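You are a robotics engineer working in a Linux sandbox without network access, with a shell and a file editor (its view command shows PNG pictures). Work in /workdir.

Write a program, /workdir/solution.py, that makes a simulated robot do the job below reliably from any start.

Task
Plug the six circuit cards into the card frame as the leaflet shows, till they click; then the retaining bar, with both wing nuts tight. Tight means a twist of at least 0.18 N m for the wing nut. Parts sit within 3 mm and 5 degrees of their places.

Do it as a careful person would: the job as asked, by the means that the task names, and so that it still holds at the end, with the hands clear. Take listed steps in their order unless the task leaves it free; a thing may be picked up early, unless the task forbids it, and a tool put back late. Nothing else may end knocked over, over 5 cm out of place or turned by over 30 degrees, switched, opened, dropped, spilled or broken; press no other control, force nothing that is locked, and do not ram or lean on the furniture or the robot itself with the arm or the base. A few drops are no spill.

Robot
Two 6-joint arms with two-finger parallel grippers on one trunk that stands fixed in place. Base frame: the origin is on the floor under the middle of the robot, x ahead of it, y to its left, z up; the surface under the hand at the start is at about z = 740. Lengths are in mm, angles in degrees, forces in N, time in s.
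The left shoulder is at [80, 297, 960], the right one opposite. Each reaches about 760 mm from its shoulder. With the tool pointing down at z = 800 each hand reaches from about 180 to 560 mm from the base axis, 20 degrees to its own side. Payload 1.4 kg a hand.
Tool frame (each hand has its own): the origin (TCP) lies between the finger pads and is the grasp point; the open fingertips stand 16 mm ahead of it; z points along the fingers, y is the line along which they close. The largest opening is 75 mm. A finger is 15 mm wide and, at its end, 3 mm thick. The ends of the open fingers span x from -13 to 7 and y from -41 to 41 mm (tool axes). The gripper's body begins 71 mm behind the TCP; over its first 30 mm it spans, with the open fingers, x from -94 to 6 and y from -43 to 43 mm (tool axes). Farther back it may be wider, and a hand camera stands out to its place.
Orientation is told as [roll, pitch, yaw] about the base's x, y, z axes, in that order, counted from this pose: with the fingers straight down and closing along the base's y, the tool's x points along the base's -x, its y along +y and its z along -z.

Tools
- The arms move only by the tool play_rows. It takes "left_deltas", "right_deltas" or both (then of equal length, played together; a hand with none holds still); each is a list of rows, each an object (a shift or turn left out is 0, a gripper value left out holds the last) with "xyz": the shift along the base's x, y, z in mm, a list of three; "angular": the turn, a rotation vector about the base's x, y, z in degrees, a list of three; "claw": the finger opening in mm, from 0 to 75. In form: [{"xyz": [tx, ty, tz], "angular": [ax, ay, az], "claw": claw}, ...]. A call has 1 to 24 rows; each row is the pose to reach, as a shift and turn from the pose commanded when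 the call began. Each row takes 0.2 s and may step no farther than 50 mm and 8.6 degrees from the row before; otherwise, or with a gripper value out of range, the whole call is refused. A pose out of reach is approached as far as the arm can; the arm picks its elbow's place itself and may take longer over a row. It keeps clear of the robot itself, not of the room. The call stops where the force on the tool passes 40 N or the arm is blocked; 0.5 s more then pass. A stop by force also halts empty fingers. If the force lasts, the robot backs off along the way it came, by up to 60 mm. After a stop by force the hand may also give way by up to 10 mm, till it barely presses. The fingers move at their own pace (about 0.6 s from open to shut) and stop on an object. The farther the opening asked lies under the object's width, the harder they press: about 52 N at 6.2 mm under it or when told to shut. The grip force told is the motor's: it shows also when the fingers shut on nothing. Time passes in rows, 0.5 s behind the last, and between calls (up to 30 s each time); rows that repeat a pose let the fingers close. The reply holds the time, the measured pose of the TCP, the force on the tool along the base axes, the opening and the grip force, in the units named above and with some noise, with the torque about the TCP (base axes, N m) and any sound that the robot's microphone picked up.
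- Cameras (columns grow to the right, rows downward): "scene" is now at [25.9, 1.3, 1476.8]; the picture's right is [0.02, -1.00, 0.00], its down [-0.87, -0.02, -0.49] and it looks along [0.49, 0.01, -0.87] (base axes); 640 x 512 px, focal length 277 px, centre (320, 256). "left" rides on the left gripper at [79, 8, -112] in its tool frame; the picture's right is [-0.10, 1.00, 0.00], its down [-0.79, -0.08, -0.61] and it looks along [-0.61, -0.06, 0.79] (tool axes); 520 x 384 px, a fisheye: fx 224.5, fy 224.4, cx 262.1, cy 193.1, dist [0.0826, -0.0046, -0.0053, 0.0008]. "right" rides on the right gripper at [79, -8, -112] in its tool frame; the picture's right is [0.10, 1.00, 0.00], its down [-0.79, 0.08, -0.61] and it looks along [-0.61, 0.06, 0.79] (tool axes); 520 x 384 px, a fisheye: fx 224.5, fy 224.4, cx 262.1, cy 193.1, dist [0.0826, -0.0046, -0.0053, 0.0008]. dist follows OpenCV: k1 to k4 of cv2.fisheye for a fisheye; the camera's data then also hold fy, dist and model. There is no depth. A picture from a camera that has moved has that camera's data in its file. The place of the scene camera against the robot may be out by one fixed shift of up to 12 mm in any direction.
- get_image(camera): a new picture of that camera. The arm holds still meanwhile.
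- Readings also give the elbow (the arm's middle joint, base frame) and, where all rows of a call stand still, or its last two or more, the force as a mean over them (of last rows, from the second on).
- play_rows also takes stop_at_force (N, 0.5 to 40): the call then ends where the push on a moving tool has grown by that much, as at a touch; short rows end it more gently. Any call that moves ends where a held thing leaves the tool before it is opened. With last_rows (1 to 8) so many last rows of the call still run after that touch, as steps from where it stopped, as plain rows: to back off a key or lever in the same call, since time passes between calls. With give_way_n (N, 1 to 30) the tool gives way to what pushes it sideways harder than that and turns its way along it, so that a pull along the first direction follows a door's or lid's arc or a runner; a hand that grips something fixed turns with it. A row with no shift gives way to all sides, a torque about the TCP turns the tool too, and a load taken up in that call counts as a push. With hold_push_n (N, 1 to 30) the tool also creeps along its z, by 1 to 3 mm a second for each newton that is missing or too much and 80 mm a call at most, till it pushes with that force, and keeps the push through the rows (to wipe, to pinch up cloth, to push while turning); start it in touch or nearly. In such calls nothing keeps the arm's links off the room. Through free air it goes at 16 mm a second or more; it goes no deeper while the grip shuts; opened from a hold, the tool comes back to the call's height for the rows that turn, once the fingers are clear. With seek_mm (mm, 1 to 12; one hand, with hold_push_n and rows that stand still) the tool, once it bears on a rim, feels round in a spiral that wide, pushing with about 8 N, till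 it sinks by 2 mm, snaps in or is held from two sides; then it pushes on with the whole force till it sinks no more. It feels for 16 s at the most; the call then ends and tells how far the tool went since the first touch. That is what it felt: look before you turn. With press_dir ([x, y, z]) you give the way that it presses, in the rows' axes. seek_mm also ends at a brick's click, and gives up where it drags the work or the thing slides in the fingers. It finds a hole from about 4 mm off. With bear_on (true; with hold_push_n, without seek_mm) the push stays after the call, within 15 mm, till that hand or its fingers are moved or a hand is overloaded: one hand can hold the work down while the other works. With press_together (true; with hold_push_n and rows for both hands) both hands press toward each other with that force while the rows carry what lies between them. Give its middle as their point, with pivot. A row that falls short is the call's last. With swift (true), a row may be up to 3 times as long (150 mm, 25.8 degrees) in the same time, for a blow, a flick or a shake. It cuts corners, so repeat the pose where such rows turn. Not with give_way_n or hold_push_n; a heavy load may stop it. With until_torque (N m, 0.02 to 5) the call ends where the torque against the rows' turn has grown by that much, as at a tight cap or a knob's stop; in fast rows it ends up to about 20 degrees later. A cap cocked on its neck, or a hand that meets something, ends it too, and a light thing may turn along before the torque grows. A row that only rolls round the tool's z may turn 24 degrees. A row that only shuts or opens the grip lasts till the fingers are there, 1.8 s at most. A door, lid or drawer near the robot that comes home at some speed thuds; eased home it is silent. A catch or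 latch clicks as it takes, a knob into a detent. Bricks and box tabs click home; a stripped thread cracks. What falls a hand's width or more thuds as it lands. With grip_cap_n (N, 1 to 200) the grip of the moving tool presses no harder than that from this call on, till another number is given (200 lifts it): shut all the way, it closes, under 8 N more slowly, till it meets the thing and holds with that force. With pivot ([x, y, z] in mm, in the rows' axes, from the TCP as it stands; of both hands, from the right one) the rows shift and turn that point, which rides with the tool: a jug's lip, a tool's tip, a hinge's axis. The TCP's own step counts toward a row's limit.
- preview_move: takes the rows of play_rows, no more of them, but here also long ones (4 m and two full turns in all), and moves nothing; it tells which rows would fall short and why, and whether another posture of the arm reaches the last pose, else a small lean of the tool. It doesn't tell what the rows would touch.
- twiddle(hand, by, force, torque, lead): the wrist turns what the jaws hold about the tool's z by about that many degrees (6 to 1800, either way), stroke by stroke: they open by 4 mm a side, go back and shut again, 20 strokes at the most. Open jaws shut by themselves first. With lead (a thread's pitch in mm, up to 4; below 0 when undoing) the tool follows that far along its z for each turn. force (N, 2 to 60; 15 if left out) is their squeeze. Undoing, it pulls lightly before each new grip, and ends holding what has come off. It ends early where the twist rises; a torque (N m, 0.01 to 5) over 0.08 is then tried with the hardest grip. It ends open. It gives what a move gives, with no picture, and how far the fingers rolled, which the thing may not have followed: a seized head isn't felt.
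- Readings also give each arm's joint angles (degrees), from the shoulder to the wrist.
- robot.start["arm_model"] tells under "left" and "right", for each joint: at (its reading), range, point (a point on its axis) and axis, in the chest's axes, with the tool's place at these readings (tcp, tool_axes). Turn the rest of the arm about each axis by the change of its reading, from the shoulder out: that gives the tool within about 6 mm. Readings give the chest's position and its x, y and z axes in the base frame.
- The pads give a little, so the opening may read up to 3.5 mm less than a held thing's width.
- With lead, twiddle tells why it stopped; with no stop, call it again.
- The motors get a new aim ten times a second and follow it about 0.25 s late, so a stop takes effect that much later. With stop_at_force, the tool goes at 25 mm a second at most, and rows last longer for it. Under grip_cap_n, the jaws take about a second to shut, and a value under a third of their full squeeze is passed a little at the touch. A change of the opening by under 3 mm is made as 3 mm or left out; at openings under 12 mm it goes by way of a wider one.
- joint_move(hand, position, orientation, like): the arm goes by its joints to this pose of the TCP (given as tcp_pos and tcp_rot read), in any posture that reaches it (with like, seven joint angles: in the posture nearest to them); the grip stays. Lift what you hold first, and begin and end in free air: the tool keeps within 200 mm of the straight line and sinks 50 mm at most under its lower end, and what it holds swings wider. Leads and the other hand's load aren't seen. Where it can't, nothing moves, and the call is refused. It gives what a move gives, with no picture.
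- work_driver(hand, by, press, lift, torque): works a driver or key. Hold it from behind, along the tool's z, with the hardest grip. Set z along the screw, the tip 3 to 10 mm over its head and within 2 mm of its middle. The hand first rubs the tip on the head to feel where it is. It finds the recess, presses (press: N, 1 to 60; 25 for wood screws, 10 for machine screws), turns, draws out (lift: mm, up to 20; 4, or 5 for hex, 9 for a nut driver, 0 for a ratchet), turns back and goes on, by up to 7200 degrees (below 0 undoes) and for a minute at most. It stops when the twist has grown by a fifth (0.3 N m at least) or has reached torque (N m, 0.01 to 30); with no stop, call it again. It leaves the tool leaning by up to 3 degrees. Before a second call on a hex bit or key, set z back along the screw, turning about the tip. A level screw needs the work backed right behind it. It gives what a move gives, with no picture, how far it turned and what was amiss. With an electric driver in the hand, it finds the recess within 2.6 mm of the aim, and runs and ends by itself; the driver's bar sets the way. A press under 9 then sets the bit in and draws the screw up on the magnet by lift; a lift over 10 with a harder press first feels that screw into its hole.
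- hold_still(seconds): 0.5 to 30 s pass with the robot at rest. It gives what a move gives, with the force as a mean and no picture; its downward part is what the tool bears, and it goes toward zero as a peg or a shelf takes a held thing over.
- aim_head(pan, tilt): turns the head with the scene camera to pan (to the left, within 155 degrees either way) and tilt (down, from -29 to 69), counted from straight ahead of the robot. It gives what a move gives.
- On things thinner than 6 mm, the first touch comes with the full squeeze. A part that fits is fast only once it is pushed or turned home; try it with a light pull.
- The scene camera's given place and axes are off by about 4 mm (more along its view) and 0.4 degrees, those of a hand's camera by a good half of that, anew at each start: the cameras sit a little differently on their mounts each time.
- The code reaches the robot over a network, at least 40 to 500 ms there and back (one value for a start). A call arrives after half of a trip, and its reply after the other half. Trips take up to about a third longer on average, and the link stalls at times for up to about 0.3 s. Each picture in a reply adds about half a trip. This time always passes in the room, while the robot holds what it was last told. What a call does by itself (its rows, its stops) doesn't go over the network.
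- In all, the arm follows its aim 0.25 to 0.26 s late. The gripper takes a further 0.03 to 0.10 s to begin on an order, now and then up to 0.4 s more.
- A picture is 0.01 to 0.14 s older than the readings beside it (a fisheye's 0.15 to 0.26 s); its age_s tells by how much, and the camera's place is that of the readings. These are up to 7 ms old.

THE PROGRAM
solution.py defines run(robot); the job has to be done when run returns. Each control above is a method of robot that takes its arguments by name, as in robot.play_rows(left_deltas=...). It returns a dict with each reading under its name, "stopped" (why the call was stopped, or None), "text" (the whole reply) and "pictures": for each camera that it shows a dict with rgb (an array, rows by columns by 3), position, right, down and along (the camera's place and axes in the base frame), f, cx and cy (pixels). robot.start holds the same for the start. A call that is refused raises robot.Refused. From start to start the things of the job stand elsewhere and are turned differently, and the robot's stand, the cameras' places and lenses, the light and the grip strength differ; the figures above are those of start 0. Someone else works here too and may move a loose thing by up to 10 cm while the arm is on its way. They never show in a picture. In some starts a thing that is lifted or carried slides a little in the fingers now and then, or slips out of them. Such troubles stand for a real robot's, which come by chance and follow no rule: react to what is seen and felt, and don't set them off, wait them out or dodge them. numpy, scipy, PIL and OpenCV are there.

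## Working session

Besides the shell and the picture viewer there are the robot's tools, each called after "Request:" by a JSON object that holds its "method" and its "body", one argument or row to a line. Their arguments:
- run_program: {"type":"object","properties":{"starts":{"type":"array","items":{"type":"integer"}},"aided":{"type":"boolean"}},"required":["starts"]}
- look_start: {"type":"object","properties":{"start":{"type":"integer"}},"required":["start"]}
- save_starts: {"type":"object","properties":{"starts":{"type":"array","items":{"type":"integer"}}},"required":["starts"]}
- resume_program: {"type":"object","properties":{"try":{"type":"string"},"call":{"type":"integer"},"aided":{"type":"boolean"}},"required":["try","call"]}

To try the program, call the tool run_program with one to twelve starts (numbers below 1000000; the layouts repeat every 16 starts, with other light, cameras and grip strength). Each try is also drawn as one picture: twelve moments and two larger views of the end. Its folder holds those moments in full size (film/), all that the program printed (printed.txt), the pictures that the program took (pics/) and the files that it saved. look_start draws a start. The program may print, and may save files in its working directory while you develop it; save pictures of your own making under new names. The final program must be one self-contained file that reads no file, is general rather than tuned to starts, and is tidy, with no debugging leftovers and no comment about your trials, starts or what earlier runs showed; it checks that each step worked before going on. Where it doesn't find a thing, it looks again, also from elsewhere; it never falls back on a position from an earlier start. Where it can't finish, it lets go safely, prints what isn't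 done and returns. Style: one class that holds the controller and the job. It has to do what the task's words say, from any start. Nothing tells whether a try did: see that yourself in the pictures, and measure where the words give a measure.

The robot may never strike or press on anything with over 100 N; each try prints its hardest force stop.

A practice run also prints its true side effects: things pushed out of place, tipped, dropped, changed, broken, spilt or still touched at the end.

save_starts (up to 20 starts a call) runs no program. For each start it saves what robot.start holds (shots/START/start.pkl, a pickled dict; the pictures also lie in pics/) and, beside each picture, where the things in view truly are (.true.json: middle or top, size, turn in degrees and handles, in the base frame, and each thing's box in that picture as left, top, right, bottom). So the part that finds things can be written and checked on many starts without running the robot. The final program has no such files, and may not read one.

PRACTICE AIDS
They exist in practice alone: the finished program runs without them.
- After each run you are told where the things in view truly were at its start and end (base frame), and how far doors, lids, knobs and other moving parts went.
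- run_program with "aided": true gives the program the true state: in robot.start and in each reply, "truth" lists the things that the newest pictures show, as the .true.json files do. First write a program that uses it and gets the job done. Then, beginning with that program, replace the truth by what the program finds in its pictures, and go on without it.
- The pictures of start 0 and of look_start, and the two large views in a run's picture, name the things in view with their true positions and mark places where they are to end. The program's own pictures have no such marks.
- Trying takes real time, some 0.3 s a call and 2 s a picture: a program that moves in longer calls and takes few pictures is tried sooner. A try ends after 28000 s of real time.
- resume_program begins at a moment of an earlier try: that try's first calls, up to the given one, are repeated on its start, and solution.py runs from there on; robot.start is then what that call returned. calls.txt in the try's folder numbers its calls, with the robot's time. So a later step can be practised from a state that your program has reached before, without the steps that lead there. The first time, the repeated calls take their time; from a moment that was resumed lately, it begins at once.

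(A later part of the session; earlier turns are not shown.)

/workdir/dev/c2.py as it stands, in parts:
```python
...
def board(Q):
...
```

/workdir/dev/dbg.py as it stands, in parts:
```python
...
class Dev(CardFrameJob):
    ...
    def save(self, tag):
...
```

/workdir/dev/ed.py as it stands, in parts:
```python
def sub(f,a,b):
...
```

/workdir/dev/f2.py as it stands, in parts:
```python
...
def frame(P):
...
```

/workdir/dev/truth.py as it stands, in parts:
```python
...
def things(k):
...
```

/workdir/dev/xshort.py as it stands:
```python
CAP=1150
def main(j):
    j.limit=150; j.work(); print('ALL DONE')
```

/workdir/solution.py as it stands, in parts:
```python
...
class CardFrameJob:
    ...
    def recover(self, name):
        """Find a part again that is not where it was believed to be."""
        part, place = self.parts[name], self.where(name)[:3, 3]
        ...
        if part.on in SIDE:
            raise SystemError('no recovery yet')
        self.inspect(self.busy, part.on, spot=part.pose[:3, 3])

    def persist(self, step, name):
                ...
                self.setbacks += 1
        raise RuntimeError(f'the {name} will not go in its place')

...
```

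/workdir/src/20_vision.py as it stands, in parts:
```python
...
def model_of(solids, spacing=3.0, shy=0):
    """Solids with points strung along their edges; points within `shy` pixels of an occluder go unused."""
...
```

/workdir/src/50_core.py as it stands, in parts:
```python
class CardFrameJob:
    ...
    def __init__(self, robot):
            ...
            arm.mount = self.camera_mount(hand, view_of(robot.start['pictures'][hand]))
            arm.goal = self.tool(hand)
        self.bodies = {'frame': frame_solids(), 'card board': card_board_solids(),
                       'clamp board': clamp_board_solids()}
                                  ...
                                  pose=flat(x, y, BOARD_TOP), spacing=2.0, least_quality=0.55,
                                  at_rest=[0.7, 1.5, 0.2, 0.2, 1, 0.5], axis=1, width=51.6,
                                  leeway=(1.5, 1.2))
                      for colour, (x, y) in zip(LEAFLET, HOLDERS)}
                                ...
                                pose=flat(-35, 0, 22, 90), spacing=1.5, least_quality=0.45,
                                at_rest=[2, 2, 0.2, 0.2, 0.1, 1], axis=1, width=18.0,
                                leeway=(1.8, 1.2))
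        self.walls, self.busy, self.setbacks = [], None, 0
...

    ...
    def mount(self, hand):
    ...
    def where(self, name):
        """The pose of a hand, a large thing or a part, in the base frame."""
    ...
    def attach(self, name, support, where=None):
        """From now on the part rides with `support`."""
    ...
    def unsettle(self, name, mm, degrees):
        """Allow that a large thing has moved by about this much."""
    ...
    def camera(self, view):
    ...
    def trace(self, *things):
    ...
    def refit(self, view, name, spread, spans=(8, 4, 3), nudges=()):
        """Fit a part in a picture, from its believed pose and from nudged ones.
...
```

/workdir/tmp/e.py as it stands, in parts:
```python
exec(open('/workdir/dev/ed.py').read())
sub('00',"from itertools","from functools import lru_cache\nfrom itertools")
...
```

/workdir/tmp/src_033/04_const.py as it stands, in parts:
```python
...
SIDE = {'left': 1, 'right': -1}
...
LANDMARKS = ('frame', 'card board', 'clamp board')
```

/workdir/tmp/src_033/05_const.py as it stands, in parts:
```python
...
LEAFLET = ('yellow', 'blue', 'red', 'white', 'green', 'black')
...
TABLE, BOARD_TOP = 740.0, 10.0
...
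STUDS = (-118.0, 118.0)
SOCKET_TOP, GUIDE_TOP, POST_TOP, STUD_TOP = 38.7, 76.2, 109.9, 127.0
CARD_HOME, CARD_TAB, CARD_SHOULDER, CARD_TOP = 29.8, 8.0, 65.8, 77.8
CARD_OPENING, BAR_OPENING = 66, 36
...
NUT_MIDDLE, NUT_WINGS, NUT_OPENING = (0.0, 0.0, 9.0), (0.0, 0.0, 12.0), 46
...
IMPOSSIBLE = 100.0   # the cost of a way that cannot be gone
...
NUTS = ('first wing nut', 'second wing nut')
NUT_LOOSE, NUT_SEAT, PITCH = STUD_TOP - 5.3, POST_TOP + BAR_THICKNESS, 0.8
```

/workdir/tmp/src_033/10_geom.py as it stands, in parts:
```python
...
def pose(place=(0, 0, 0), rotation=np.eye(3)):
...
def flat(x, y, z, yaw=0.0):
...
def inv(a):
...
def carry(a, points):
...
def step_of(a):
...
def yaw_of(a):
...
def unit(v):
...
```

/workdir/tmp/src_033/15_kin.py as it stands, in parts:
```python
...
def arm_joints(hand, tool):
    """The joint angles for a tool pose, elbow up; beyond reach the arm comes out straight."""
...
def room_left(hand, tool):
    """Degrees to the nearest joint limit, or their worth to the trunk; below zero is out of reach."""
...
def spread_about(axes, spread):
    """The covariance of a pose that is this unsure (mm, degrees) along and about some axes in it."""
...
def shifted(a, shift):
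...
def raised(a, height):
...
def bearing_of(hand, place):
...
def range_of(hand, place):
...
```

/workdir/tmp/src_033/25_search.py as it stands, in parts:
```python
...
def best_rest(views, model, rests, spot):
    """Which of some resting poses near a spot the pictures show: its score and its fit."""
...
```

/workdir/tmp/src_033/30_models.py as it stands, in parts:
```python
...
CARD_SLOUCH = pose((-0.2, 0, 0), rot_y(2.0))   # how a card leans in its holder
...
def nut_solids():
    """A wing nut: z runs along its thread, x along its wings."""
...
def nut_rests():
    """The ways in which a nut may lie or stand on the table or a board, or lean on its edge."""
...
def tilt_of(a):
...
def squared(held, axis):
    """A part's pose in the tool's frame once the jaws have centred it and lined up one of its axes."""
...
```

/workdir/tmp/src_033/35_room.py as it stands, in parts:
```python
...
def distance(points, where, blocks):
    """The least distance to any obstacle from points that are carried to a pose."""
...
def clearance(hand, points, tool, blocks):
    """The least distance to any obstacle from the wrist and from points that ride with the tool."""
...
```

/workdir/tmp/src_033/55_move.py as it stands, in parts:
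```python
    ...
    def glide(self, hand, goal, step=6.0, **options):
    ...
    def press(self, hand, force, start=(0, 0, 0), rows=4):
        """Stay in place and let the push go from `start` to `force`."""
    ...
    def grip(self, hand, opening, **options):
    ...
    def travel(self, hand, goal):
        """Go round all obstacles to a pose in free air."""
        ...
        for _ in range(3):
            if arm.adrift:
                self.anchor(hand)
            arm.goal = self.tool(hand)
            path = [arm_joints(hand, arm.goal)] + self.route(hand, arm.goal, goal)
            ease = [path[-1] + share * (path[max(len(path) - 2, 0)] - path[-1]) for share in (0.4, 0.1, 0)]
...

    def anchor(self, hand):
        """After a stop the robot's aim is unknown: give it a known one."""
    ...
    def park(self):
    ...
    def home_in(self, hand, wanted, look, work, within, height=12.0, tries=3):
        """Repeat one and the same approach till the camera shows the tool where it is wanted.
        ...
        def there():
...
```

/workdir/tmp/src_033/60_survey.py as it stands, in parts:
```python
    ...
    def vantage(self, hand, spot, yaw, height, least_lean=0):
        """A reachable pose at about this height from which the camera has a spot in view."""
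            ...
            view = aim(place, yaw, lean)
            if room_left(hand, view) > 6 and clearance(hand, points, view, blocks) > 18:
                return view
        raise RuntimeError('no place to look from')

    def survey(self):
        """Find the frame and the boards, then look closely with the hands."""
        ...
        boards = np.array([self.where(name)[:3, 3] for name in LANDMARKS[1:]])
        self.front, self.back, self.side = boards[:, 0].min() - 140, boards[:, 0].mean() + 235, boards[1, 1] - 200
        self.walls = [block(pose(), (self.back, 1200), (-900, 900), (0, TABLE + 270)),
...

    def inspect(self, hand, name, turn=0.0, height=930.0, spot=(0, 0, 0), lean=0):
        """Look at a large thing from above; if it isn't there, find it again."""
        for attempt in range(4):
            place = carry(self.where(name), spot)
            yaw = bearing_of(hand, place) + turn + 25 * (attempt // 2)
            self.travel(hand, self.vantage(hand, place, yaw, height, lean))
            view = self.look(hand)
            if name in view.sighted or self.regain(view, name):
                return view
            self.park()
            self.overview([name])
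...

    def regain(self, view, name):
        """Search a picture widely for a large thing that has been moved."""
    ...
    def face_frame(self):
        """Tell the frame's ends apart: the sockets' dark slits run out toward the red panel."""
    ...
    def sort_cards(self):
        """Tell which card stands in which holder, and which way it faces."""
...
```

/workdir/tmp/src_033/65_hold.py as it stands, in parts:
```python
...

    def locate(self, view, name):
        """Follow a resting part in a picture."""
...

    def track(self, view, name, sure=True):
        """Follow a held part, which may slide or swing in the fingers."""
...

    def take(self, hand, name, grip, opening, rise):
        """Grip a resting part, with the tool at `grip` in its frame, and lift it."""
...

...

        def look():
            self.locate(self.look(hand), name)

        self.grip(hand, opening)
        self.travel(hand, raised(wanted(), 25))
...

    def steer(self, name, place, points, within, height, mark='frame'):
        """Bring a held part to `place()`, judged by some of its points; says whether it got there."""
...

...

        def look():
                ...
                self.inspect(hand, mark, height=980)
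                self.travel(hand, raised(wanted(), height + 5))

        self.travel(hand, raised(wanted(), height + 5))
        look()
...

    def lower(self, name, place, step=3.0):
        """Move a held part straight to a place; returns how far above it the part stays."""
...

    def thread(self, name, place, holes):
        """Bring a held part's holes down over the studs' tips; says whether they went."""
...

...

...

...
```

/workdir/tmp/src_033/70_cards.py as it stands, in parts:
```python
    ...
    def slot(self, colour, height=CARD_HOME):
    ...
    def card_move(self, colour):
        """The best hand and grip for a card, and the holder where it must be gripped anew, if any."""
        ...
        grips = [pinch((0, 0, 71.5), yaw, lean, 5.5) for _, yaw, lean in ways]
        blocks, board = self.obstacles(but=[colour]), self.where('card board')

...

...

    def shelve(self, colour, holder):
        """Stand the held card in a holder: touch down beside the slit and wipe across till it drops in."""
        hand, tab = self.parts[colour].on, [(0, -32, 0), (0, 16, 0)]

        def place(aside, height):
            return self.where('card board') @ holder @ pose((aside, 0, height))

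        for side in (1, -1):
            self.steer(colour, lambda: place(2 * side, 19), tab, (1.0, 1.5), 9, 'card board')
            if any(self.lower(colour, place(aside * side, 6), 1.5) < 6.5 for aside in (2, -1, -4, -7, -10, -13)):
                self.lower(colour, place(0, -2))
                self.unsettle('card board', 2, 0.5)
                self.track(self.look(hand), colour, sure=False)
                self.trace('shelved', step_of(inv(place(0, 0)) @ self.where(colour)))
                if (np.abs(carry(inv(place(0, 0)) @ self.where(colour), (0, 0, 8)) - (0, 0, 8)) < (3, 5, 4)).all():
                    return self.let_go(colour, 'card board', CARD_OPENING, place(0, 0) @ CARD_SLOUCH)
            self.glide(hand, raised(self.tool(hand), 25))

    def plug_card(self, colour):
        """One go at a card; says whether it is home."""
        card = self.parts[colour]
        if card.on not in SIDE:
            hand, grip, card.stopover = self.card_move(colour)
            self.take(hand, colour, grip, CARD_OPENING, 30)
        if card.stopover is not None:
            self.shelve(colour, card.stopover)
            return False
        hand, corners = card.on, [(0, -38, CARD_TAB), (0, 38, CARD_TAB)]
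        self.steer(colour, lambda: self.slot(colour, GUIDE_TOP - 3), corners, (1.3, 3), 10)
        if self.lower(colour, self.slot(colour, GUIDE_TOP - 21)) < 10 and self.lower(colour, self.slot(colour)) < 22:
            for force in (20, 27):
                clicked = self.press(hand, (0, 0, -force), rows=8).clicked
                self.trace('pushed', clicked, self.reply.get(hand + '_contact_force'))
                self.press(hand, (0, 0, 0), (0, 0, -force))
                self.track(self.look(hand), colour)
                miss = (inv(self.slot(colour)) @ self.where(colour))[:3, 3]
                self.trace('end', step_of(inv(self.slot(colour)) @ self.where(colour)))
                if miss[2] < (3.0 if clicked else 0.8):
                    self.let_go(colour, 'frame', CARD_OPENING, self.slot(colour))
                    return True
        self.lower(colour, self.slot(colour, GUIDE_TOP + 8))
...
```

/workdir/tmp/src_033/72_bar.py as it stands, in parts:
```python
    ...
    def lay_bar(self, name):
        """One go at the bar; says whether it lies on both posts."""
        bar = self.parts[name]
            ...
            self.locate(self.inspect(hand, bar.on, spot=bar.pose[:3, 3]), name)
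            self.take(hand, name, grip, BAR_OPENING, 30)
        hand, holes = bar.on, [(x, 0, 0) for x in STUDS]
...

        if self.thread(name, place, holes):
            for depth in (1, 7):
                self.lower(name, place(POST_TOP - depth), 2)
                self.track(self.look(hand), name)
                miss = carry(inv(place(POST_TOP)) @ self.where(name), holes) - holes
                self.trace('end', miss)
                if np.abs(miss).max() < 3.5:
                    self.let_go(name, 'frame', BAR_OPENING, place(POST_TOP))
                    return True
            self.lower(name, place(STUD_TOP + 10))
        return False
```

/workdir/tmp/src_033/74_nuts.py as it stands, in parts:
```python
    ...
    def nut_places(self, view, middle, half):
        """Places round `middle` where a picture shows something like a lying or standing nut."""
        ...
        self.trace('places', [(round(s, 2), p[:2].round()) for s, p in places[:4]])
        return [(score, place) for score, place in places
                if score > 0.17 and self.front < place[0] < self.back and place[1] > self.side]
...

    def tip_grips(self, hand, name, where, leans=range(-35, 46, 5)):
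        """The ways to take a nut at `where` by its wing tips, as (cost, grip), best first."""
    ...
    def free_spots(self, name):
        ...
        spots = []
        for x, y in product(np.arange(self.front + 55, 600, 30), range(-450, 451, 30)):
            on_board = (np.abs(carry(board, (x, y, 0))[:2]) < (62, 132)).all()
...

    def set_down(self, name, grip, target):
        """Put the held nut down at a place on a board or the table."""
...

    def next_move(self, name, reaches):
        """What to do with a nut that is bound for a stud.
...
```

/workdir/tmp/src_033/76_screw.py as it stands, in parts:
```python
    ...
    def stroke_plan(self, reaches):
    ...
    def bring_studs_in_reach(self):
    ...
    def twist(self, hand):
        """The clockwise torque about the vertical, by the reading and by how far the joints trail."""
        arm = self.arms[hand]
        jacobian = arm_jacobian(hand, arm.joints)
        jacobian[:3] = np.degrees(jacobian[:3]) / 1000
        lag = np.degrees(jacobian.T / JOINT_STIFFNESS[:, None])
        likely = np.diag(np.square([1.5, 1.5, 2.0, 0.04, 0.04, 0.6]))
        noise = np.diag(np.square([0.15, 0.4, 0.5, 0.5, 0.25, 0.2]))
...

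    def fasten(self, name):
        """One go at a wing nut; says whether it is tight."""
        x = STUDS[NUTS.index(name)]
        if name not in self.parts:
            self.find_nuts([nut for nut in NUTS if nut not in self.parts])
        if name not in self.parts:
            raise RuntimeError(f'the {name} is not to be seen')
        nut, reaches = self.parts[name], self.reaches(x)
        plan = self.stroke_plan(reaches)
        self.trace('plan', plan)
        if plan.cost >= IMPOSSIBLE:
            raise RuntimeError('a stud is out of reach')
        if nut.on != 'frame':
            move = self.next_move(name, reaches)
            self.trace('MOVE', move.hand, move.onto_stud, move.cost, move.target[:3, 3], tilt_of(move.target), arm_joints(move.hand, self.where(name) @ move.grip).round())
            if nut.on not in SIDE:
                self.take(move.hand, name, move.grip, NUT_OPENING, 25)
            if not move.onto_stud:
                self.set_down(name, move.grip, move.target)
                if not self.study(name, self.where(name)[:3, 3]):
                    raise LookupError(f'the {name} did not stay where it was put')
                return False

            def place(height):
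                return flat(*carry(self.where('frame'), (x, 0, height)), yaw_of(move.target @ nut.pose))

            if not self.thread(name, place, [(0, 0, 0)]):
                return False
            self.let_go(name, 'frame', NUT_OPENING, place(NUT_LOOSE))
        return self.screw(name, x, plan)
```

View /workdir/tmp/m.png

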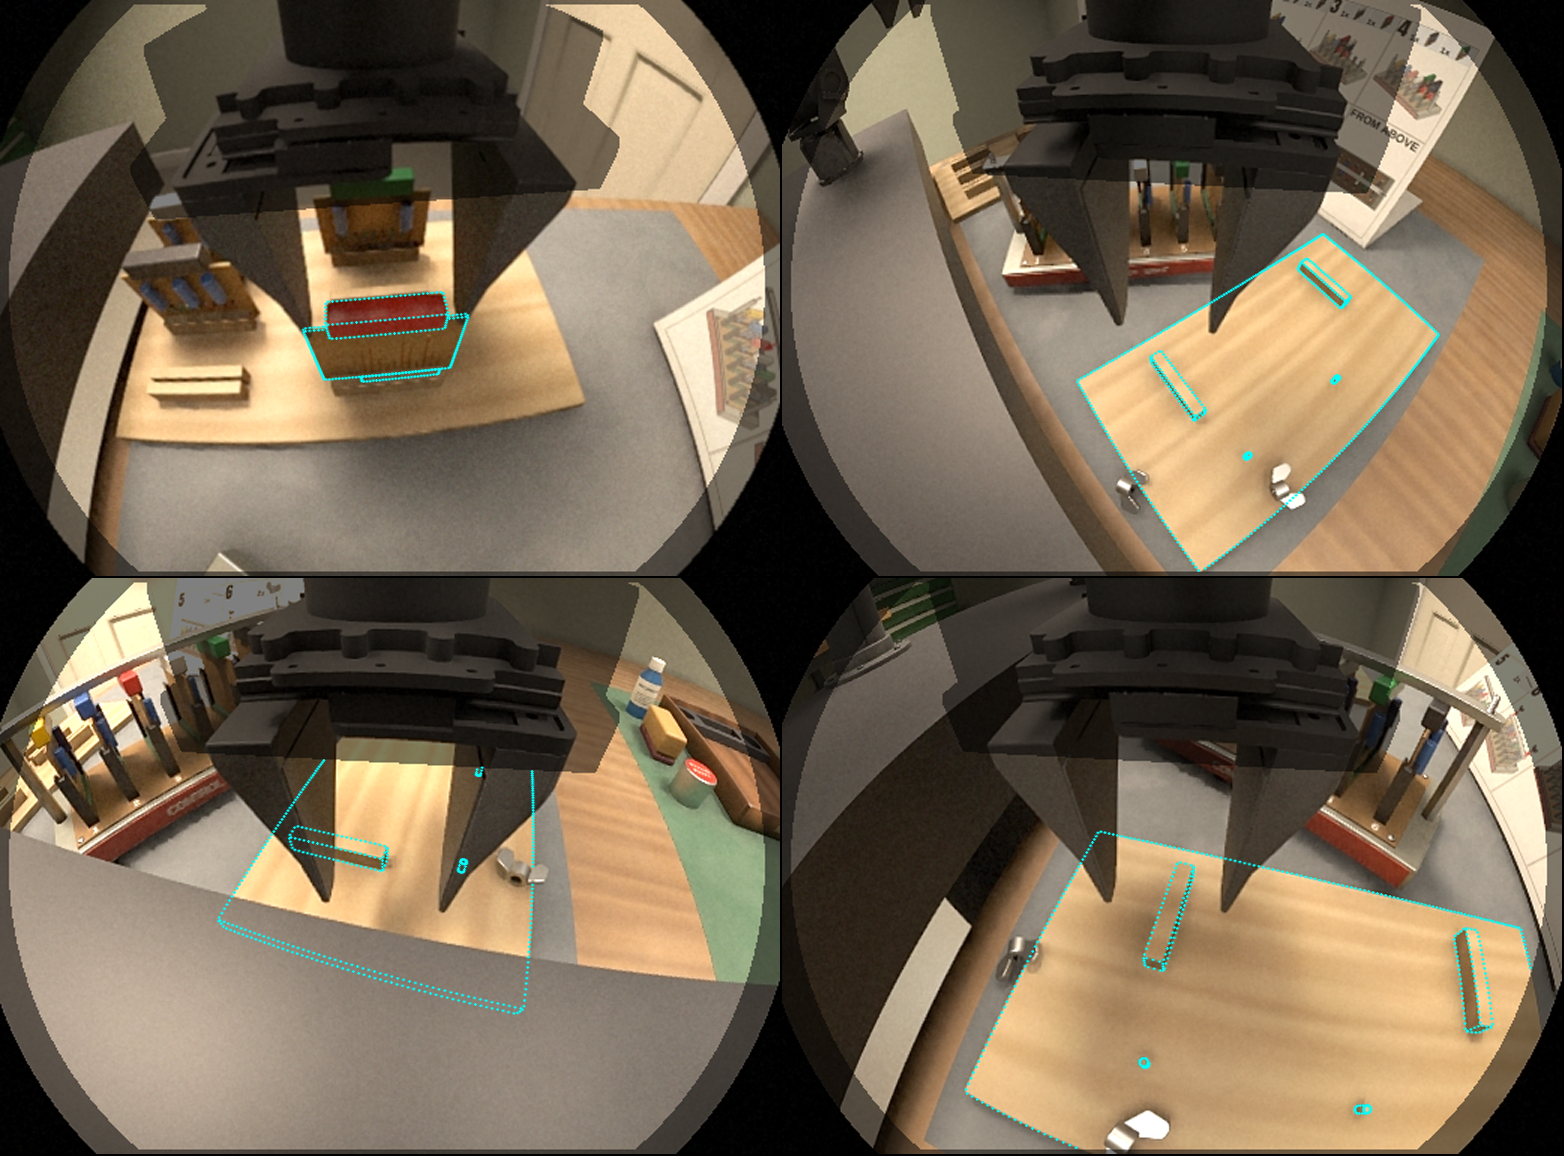

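```bash
cd /workdir && python3 - <<'E'
exec(open('/workdir/dev/ed.py').read())
# anchoring
sub('55','''        arm = self.arms[hand]
        last, aims = arm_joints(hand, arm.goal), []
''','''        arm = self.arms[hand]
        if arm.adrift:
            self.anchor(hand)
        last, aims = arm_joints(hand, arm.goal), []
''')
sub('55','''            if arm.adrift:
                self.anchor(hand)
            arm.goal = self.tool(hand)
''','''            arm.goal = self.tool(hand)
''')
# vantage
sub('60','''            if room_left(hand, view) > 6 and clearance(hand, points, view, blocks) > 18:
                return view
        raise RuntimeError('no place to look from')
''','''            sight_line = np.linspace((view @ self.mount(hand))[:3, 3], spot, 20)[:-1]
            if (room_left(hand, view) > 6 and clearance(hand, points, view, blocks) > 18
                    and distance(sight_line, pose(), self.walls) > 0):
                return view
        return None
''')
sub('60','''            self.travel(hand, self.vantage(hand, place, yaw, height, lean))
            view = self.look(hand)
            if name in view.sighted or self.regain(view, name):
                return view
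''','''            lookout = self.vantage(hand, place, yaw, height, lean)
            if lookout is None:
                continue
            self.travel(hand, lookout)
            view = self.look(hand)
            if name in view.sighted or self.regain(view, name):
                return view
''')
sub('60','''        for attempt in range(4):
            place = carry(self.where(name), spot)
            yaw = bearing_of(hand, place) + turn + 25 * (attempt // 2)
''','''        for other_side in (0, 0, 30, -30, 60):
            place = carry(self.where(name), spot)
            yaw = bearing_of(hand, place) + turn + other_side
''')
# parts carry their opening
sub('50','''axis=1, width=51.6,
                                  leeway=(1.5, 1.2))''','''axis=1, width=51.6,
                                  opening=CARD_OPENING, leeway=(1.5, 1.2))''')
sub('50','''axis=1, width=18.0,
                                leeway=(1.8, 1.2))''','''axis=1, width=18.0,
                                opening=BAR_OPENING, leeway=(1.8, 1.2))''')
s=open('/workdir/src/65_hold.py').read()
a=s.index('    def locate(');b=s.index('    def track(')
s=s[:a]+'''    def locate(self, view, name, share=1.0):
        """Follow a resting part in a picture, where at least this share of its least quality shows."""
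        part = self.parts[name]
        found = self.refit(view, name, part.at_rest)
        if found.quality < share * part.least_quality:
            raise LookupError(f'the {name} is not where it was')
        if found.quality > 0.85 * part.least_quality:
            part.pose = found.pose

'''+s[b:]
a=s.index('    def take(');b=s.index('    def steer(')
s=s[:a]+'''    def take(self, hand, name, grip, rise):
        """Grip a resting part, with the tool at `grip` in its frame, and lift it."""
        part, arm = self.parts[name], self.arms[hand]

        def wanted():
            return self.where(name) @ grip

        self.grip(hand, part.opening)
        self.travel(hand, raised(wanted(), 25))
        self.locate(self.look(hand), name)
        self.home_in(hand, wanted, lambda: self.locate(self.look(hand), name, 0.65), [(0, 0, 10)], part.leeway)
        self.trace('at', step_of(inv(wanted()) @ self.tool(hand)))
        width = self.grip(hand, 0)
        self.trace('width', width)
        if abs(width - part.width) > 4:
            self.grip(hand, part.opening)
            self.glide(hand, raised(arm.goal, 25))
            raise LookupError(f'the {name} is not between the fingers')
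        part.origin = Bag(support=part.on, pose=part.pose, grip=grip)
        self.attach(name, hand)
        part.pose = before = squared(part.pose, part.axis)
        self.glide(hand, raised(arm.goal, rise), 6)
        self.unsettle(part.origin.support, 1.5, 0.5)
        self.track(self.look(hand), name, sure=False)
        self.trace('in hand', step_of(self.parts[name].pose @ inv(before)))

'''+s[b:]
s=s.replace('''        self.travel(hand, raised(wanted(), height + 5))
        look()
        return self.home_in''','''        self.travel(hand, above())
        look()
        return self.home_in''').replace('''                self.travel(hand, raised(wanted(), height + 5))
''','''                self.travel(hand, above())
''').replace('''        def look():
            view = self.look(hand)
            self.track(view, name)
''','''        def above():
            return raised(wanted(), height + (20 if room_left(hand, raised(wanted(), height + 20)) > 5 else 5))

        def look():
            view = self.look(hand)
            self.track(view, name)
''')
a=s.index('    def thread(')
s=s[:a]+'''    def feel_in(self, name, place, points):
        """Lower a held part into a place; if it lands on the rim, wipe it to and fro till it drops in."""
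        way, lead = unit(np.cross(self.tool(self.parts[name].on)[:3, 1], (0, 0, 1))), 0

        def miss():
            return carry(self.where(name), points) - carry(place, points)

        def sunk():
            return miss()[:, 2].max() < 5.5

        self.lower(name, place, 2)
        for side in (1, -1):
            while not sunk() and side * lead < 15 and side * miss().mean(0) @ way < 3:
                lead += 3 * side
                self.lower(name, shifted(place, lead * way), 1.5)
        if lead and sunk():
            self.lower(name, place)
        return sunk()

    def thread(self, name, place, holes):
        """Bring a held part's holes down over the studs' tips."""
        hand = self.parts[name].on
        for attempt in range(4):
            aside = self.random.normal(0, 0.3 * attempt, 3) * (1, 1, 0)
            self.steer(name, lambda: shifted(place(STUD_TOP + 2.5), aside), holes, (1.0, 2), 10)
            if self.feel_in(name, shifted(place(STUD_TOP - 8.8), aside), holes):
                self.track(self.look(hand), name)
                miss = carry(inv(place(STUD_TOP)) @ self.where(name), holes) - holes
                self.trace('holes', miss)
                if miss[:, 2].max() < -3.3 and norm(miss[:, :2], axis=1).max() < 4.5:
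                    return
            self.glide(hand, raised(self.tool(hand), 20))
        raise RuntimeError(f'the {name} does not go over the stud')

    def let_go(self, name, support, where=None):
        part, hand = self.parts[name], self.parts[name].on
        self.attach(name, support, where)
        self.grip(hand, part.opening)
        self.glide(hand, raised(self.arms[hand].goal, 25), 8)

    def set_down(self, name, support, target, grip):
        """Put a part, held by `grip`, down so that it rests at `target` in its support's frame."""
        part = self.parts[name]
        tool = target @ inv(squared(inv(grip), part.axis))
        corners = np.vstack([solid.corners for solid in part.solids])

        def place(height):
            sunk = carry(target, corners)[:, 2].min() - carry(tool @ part.pose, corners)[:, 2].min()
            return self.where(support) @ raised(tool @ part.pose, sunk + height)

        self.steer(name, lambda: place(4), [(0, 0, 0)], (5, 1.5), 12, None)
        self.lower(name, place(-0.5), 2)
        self.let_go(name, support)
'''
open('/workdir/src/65_hold.py','w').write(s)

s=open('/workdir/src/70_cards.py').read()
a=s.index('    def shelve(')
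s=s[:a]+'''    def shelve(self, colour, holder):
        """Stand the held card in a holder of the card board."""
        hand, tab = self.parts[colour].on, [(0, -32, 0), (0, 16, 0)]

        def place(height):
            return raised(self.where('card board') @ holder, height)

        self.steer(colour, lambda: place(19), tab, (1.0, 1.5), 9, 'card board')
        if self.feel_in(colour, place(6.5), tab):
            self.lower(colour, place(-2))
            self.unsettle('card board', 2, 0.5)
            self.track(self.look(hand), colour, sure=False)
            self.trace('shelved', step_of(inv(place(0)) @ self.where(colour)))
            if (np.abs(carry(inv(place(CARD_TAB)) @ self.where(colour), (0, 0, CARD_TAB))) < (3, 5, 4)).all():
                return self.let_go(colour, 'card board', place(0) @ CARD_SLOUCH)
        self.glide(hand, raised(self.tool(hand), 25))
        raise RuntimeError(f'the {colour} card does not go into a holder')

    def plug_card(self, colour):
        """Take a card to its slot, or to a holder on the way; says whether it is home."""
        card = self.parts[colour]
        if card.on not in SIDE:
            hand, grip, card.stopover = self.card_move(colour)
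            self.take(hand, colour, grip, 30)
        if card.stopover is not None:
            self.shelve(colour, card.stopover)
            return False
        hand, corners = card.on, [(0, -38, CARD_TAB), (0, 38, CARD_TAB)]
        self.steer(colour, lambda: self.slot(colour, GUIDE_TOP - 3), corners, (1.3, 3), 10)
        if self.lower(colour, self.slot(colour, GUIDE_TOP - 21)) < 10 and self.lower(colour, self.slot(colour)) < 24:
            for force in (20, 27):
                pushed = self.press(hand, (0, 0, -force), rows=8)
                self.trace('pushed', pushed.clicked, self.reply.get(hand + '_contact_force'))
                self.press(hand, (0, 0, 0), (0, 0, 0 if pushed.stopped else -force))
                self.track(self.look(hand), colour)
                proud = self.where(colour)[2, 3] - self.slot(colour)[2, 3]
                self.trace('end', step_of(inv(self.slot(colour)) @ self.where(colour)))
                if proud < (3.0 if pushed.clicked else 0.8):
                    self.let_go(colour, 'frame', self.slot(colour))
                    return True
                if proud > 12:
                    break
        self.glide(hand, raised(self.tool(hand), TABLE + GUIDE_TOP + 12 - self.where(colour)[2, 3]), 3)
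        raise RuntimeError(f'the {colour} card does not go home')

'''
open('/workdir/src/70_cards.py','w').write(s)

s=open('/workdir/src/72_bar.py').read()
s=s.replace("grip, BAR_OPENING, 30)","grip, 30)").replace('"""One go at the bar; says whether it lies on both posts."""','"""Lay the bar over the studs, down onto both posts."""')
a=s.index("        if self.thread(")
s=s[:a]+'''        self.thread(name, place, holes)
        for depth in (1, 7):
            self.lower(name, place(POST_TOP - depth), 2)
            self.track(self.look(hand), name)
            miss = carry(inv(place(POST_TOP)) @ self.where(name), holes) - holes
            self.trace('end', miss)
            if np.abs(miss).max() < 3.5:
                self.let_go(name, 'frame', place(POST_TOP))
                return True
        self.lower(name, place(STUD_TOP + 10))
        raise RuntimeError('the bar does not come down on the posts')
'''
open('/workdir/src/72_bar.py','w').write(s)

s=open('/workdir/src/74_nuts.py').read()
a=s.index('    def set_down(self');b=s.index('    def next_move(')
s=s[:a]+s[b:]
a=s.index('        return [(score, place) for score, place in places');b=s.index('    def tip_grips(')
s=s[:a]+'''        known = [self.where(name)[:2, 3] for name in NUTS if name in self.parts]
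        return [(score, place) for score, place in places
                if score > 0.17 and self.front < place[0] < self.back and place[1] > self.side
                and all(norm(place[:2] - other) > 22 for other in known)]

    def nearest_board(self, place):
        return min(LANDMARKS[1:], key=lambda board: norm(self.where(board)[:2, 3] - place[:2]))

    def nearest_hand(self, place):
        return min(SIDE, key=lambda hand: range_of(hand, place) + 60 * SIDE[hand])

    def study(self, name, place):
        """Make out from two sides how a nut lies at a place; says whether one is there."""
        hand, support = self.nearest_hand(place), self.nearest_board(place)
        spot, views, blanks = carry(inv(self.where(support)), place) * (1, 1, 0), [], 0
        self.grip(hand, NUT_OPENING)
        for turn in (-45, 45, 90, -90, 0):
            place = carry(self.where(support), spot)
            lookout = self.vantage(hand, place, bearing_of(hand, place) + turn, 805)
            if lookout is None or len(views) == 2 or blanks == 2:
                continue
            self.travel(hand, lookout)
            self.parts.pop(name, None)
            view = self.look(hand)
            places = self.nut_places(view, carry(self.where(support), spot), 45)
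            if not places:
                blanks += 1
                continue
            if not views:
                spot = carry(inv(self.where(support)), places[0][1]) * (1, 1, 0)
            views.append((view.beyond, inv(self.where(support)) @ self.camera(view)))
        if not views:
            return False
        score, found = best_rest(views, model_of(nut_solids(), 1.3), nut_rests(), spot)
        self.trace('study', name, score, found, tilt_of(found.pose), found.pose[:3, 3])
        if score < 0.23 or found.quality < 0.48:
            return False
        level = inv(found.pose) @ pose(carry(found.pose, NUT_MIDDLE))
        self.parts[name] = Bag(solids=nut_solids(), on=support, pose=found.pose, plain=False, spacing=1.3,
                               least_quality=0.42, axis=0, width=31.8, opening=NUT_OPENING, leeway=(2.0, 2.4),
                               at_rest=spread_about(level, [2, 2, 0.3, 1, 1, 3]))
        return True

    def find_nut(self, name, near=None):
        """Search near a place, then round the clamp board, then round the other things.

        The other nut is noted too if it shows, so that the hands keep clear of it.
        """
        rounds = [[('clamp board', (0, y, 0)) for y in (-125, 0, 115)],
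                  [('frame', (x, y, 0)) for x, y in ((-150, 0), (0, 110), (150, 0), (0, -110))],
                  [('card board', (0, y, 0)) for y in (-125, 115)]]
        if near is not None:
            mark = min(LANDMARKS, key=lambda mark: norm(self.where(mark)[:2, 3] - near[:2]))
            rounds.insert(0, [(mark, carry(inv(self.where(mark)), near) * (1, 1, 0))])
        for lookouts in rounds:
            places, tried = [], []
            for mark, spot in lookouts:
                view = self.inspect(self.nearest_hand(carry(self.where(mark), spot)), mark, 0, 900, spot)
                places += [(score, mark, carry(inv(self.where(mark)), place))
                           for score, place in self.nut_places(view, carry(self.where(mark), spot), 200)]
            for score, mark, spot in sorted(places, key=lambda place: -place[0]):
                place = carry(self.where(mark), spot)
                missing = [nut for nut in (name, *NUTS) if nut not in self.parts and (nut == name or score > 0.27)]
                if missing and len(tried) < 5 and all(norm(place - other) > 25 for other in tried):
                    tried.append(place)
                    self.study(missing[0], place)
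            if name in self.parts:
                return
        raise RuntimeError(f'the {name} is not to be seen')

'''+s[b:]
s=s.replace('np.arange(self.front + 55, 600, 30)','np.arange(self.front + 115, 600, 30)')
open('/workdir/src/74_nuts.py','w').write(s)
sub('60','boards[:, 0].min() - 140','boards[:, 0].min() - 200')

s=open('/workdir/src/76_screw.py').read()
a=s.index('    def fasten(')
s=s[:a]+'''    def fasten(self, name):
        """Bring a wing nut a step nearer to its stud, or screw it on; says whether it is tight."""
        x = STUDS[NUTS.index(name)]
        if name not in self.parts:
            self.find_nut(name)
        nut, reaches = self.parts[name], self.reaches(x)
        plan = self.stroke_plan(reaches)
        self.trace('plan', plan)
        if plan.cost >= IMPOSSIBLE:
            raise RuntimeError('a stud is out of reach')
        if nut.on != 'frame':
            move = self.next_move(name, reaches)
            self.trace('MOVE', move.hand, move.onto_stud, move.cost, move.target[:3, 3], tilt_of(move.target), arm_joints(move.hand, self.where(name) @ move.grip).round())
            if not move.onto_stud:
                support = self.nearest_board(move.target[:3, 3])
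                move.target = inv(self.where(support)) @ move.target
            if nut.on not in SIDE:
                self.take(move.hand, name, move.grip, 25)
            if not move.onto_stud:
                self.set_down(name, support, move.target, move.grip)
                place = self.where(name)[:3, 3]
                if not self.study(name, place):
                    self.find_nut(name, place)
                return False

            def place(height):
                return flat(*carry(self.where('frame'), (x, 0, height)), yaw_of(move.target @ nut.pose))

            self.thread(name, place, [(0, 0, 0)])
            self.let_go(name, 'frame', place(NUT_LOOSE))
        return self.screw(name, x, plan)
'''
open('/workdir/src/76_screw.py','w').write(s)
E
cat > src/80_job.py <<'E'

    # -------------------------------------------------------------- the job

    def recover(self, name):
        """Find a part again that is not where it was believed to be."""
        if name not in self.parts:
            return
        part, place = self.parts[name], self.where(name)[:3, 3]
        if name in NUTS:
            del self.parts[name]
            return self.find_nut(name, place)
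        if part.on in SIDE:
            raise SystemError('no recovery yet')
        self.inspect(self.busy, part.on, spot=part.pose[:3, 3])

    def put_back(self, name):
        """Return a held part to where it was taken from."""
        if name in self.parts and self.parts[name].on in SIDE:
            origin = self.parts[name].origin
            self.trace('PUT BACK')
            if name in LEAFLET and origin.support == 'card board' and tilt_of(origin.pose) < 20:
                self.shelve(name, flat(*origin.pose[:2, 3], BOARD_TOP, yaw_of(origin.pose)))
            else:
                self.set_down(name, origin.support, origin.pose, origin.grip)

    def persist(self, step, name):
        """Repeat a step till its part is in place, finding the part again or taking it anew as needed."""
        self.setbacks, remedy = 0, None
        for _ in range(12):
            try:
                if remedy:
                    remedy(name)
                remedy = None
                if step(name):
                    return
            except LookupError as trouble:
                self.trace('LOST', repr(trouble))
                remedy = self.recover
            except RuntimeError as trouble:
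                self.trace('SETBACK', repr(trouble))
                self.setbacks += 1
                if remedy != self.recover:
                    remedy = None if self.setbacks % 2 else self.put_back
        raise RuntimeError(f'the {name} will not go in its place')

    def work(self):
        steps = ([(self.plug_card, colour) for colour in LEAFLET] + [(self.lay_bar, 'bar')]
                 + [(self.fasten, nut) for nut in NUTS])
        self.survey()
        self.inspect('right', 'frame')
        self.face_frame()
        self.bring_studs_in_reach()
        self.sort_cards()
        while steps:
            self.save('before ' + steps[0][1])
            self.persist(*steps[0])
            steps.pop(0)
        self.park()
E
grep -n "self.vantage\|self.take(\|let_go(" src/*.py; dev/mk.sh xshort
```

```text
src/60_survey.py:60:            lookout = self.vantage(hand, place, yaw, height, lean)
src/65_hold.py:114:    def let_go(self, name, support, where=None):
src/65_hold.py:132:        self.let_go(name, support)
src/70_cards.py:46:                return self.let_go(colour, 'card board', place(0) @ CARD_SLOUCH)
src/70_cards.py:55:            self.take(hand, colour, grip, 30)
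src/70_cards.py:70:                    self.let_go(colour, 'frame', self.slot(colour))
src/72_bar.py:23:            self.take(hand, name, grip, 30)
src/72_bar.py:36:                self.let_go(name, 'frame', place(POST_TOP))
src/74_nuts.py:33:            lookout = self.vantage(hand, place, bearing_of(hand, place) + turn, 805)
src/76_screw.py:158:                self.take(move.hand, name, move.grip, 25)
src/76_screw.py:170:            self.let_go(name, 'frame', place(NUT_LOOSE))
```

```bash
cd /workdir; ls; wc -l src/*.py dev/dbg.py dev/xshort.py; cat src/00_head.py src/04_const.py src/05_const.py
```

```text
dev
pics
runs
shots
solution.py
src
start0
tmp
    17 src/00_head.py
    20 src/04_const.py
    30 src/05_const.py
    63 src/10_geom.py
   119 src/15_kin.py
   319 src/20_vision.py
    72 src/25_search.py
   149 src/30_models.py
    63 src/35_room.py
   226 src/50_core.py
   202 src/55_move.py
   126 src/60_survey.py
   132 src/65_hold.py
    76 src/70_cards.py
    39 src/72_bar.py
   172 src/74_nuts.py
   171 src/76_screw.py
    58 src/80_job.py
    57 dev/dbg.py
     3 dev/xshort.py
  2114 total
"""Plugs six circuit cards into the card frame, lays the retaining bar on and tightens the wing nuts.

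The arms are soft and their readings are off, so every step is steered by fitting solid models
of the things to the hand cameras' pictures. Poses are 4 x 4 matrices in millimetres; angles
are in degrees.
"""
from functools import lru_cache
from itertools import product
from types import SimpleNamespace as Bag

import cv2
import numpy as np
from numpy.linalg import norm
from scipy.ndimage import median_filter
from scipy.optimize import linear_sum_assignment
from scipy.spatial.transform import Rotation

# The robot.
SIDE = {'left': 1, 'right': -1}
DOWN = np.diag([-1.0, 1.0, -1.0])
FINGERTIP, WRIST = 15.1, (-44, 0, -166.3)
HAND_CORNERS = np.array([(x, s * y, z) for s in (-1, 1) for x, y, z in (
    (0, 37.5, 0), (0, 54, -52), (88, 2, -125), (-38, 45, -38), (-89, 53, -58))])
JOINT_LOW = np.array([-146.0, -86.0, 22.0, -86.0, 10.0, -116.0])
JOINT_HIGH = np.array([170.0, 116.0, 170.0, 86.0, 170.0, 116.0])
JOINT_STIFFNESS = np.array([80.0, 80.0, 80.0, 10.0, 10.0, 10.0])   # N m per radian
JOINT_FRICTION = np.array([0.29, 0.76, 0.43, 0.39, 0.45, 0.35])    # degrees that a joint trails
JOINT_DROOP = np.array([0.0, 0.12, 0.08, 0.0, 0.0, 0.0])
JOINT_BACKLASH = np.array([0.15, 0.0, 0.0, 0.0, 0.05, 0.05])
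JOINT_SAG = np.array([0.0, 0.09, 0.16, 0.5, 0.1, 0.0])             # degrees per N m
JOINT_PLAY = np.array([0.15, 0.12, 0.15, 0.18, 0.18, 0.15])

# Where each arm's errors and each large thing's place lie in the filter's state.
STATE = {'left': np.arange(24), 'right': np.arange(24, 48), 'frame': np.arange(48, 51),
         'card board': np.arange(51, 54), 'clamp board': np.arange(54, 57)}
LANDMARKS = ('frame', 'card board', 'clamp board')

# Red, green, blue as a lit top face shows them, and how far off that may be.
COLOURS = {
    'unknown': (128, 115, 100, 150), 'mat': (125, 112, 105, 35), 'wood': (235, 180, 112, 35),
    'table': (195, 130, 85, 45),
    'strip': (205, 152, 98, 40), 'steel': (160, 147, 130, 110), 'plate': (175, 160, 135, 80),
    'panel': (170, 45, 32, 35), 'board': (170, 112, 62, 30), 'socket': (85, 125, 75, 25),
    'guide': (48, 38, 34, 22), 'hole': (20, 20, 15, 25), 'finger': (60, 50, 46, 30),
    'card': (225, 148, 70, 35), 'yellow': (250, 200, 50, 35),
    'blue': (85, 115, 190, 30), 'red': (225, 55, 45, 35), 'white': (250, 240, 220, 35),
    'green': (65, 165, 70, 35), 'black': (70, 60, 58, 45)}

# The leaflet: the handles' colours from slot 1 to slot 6.
LEAFLET = ('yellow', 'blue', 'red', 'white', 'green', 'black')

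# The things, each measured from the middle of its foot.
TABLE, BOARD_TOP = 740.0, 10.0
SLOTS = (-90.0, -54.0, -18.0, 18.0, 54.0, 90.0)
STUDS = (-118.0, 118.0)
SOCKET_TOP, GUIDE_TOP, POST_TOP, STUD_TOP = 38.7, 76.2, 109.9, 127.0
CARD_HOME, CARD_TAB, CARD_SHOULDER, CARD_TOP = 29.8, 8.0, 65.8, 77.8
CARD_OPENING, BAR_OPENING = 66, 36
HOLDERS = tuple(product((50.0, 0.0, -50.0), (-90.0, 30.0)))
BAR_THICKNESS = 7.0
NUT_MIDDLE, NUT_WINGS, NUT_OPENING = (0.0, 0.0, 9.0), (0.0, 0.0, 12.0), 46
HEADINGS = np.arange(0, 360, 10)
IMPOSSIBLE = 100.0   # the cost of a way that cannot be gone
BENCH_MIDDLE, FRAME_DRAW = (400.0, 0.0, TABLE), 30.0
TIGHT = 0.28   # N m over the twist of a nut that runs freely
NUTS = ('first wing nut', 'second wing nut')
NUT_LOOSE, NUT_SEAT, PITCH = STUD_TOP - 5.3, POST_TOP + BAR_THICKNESS, 0.8
```

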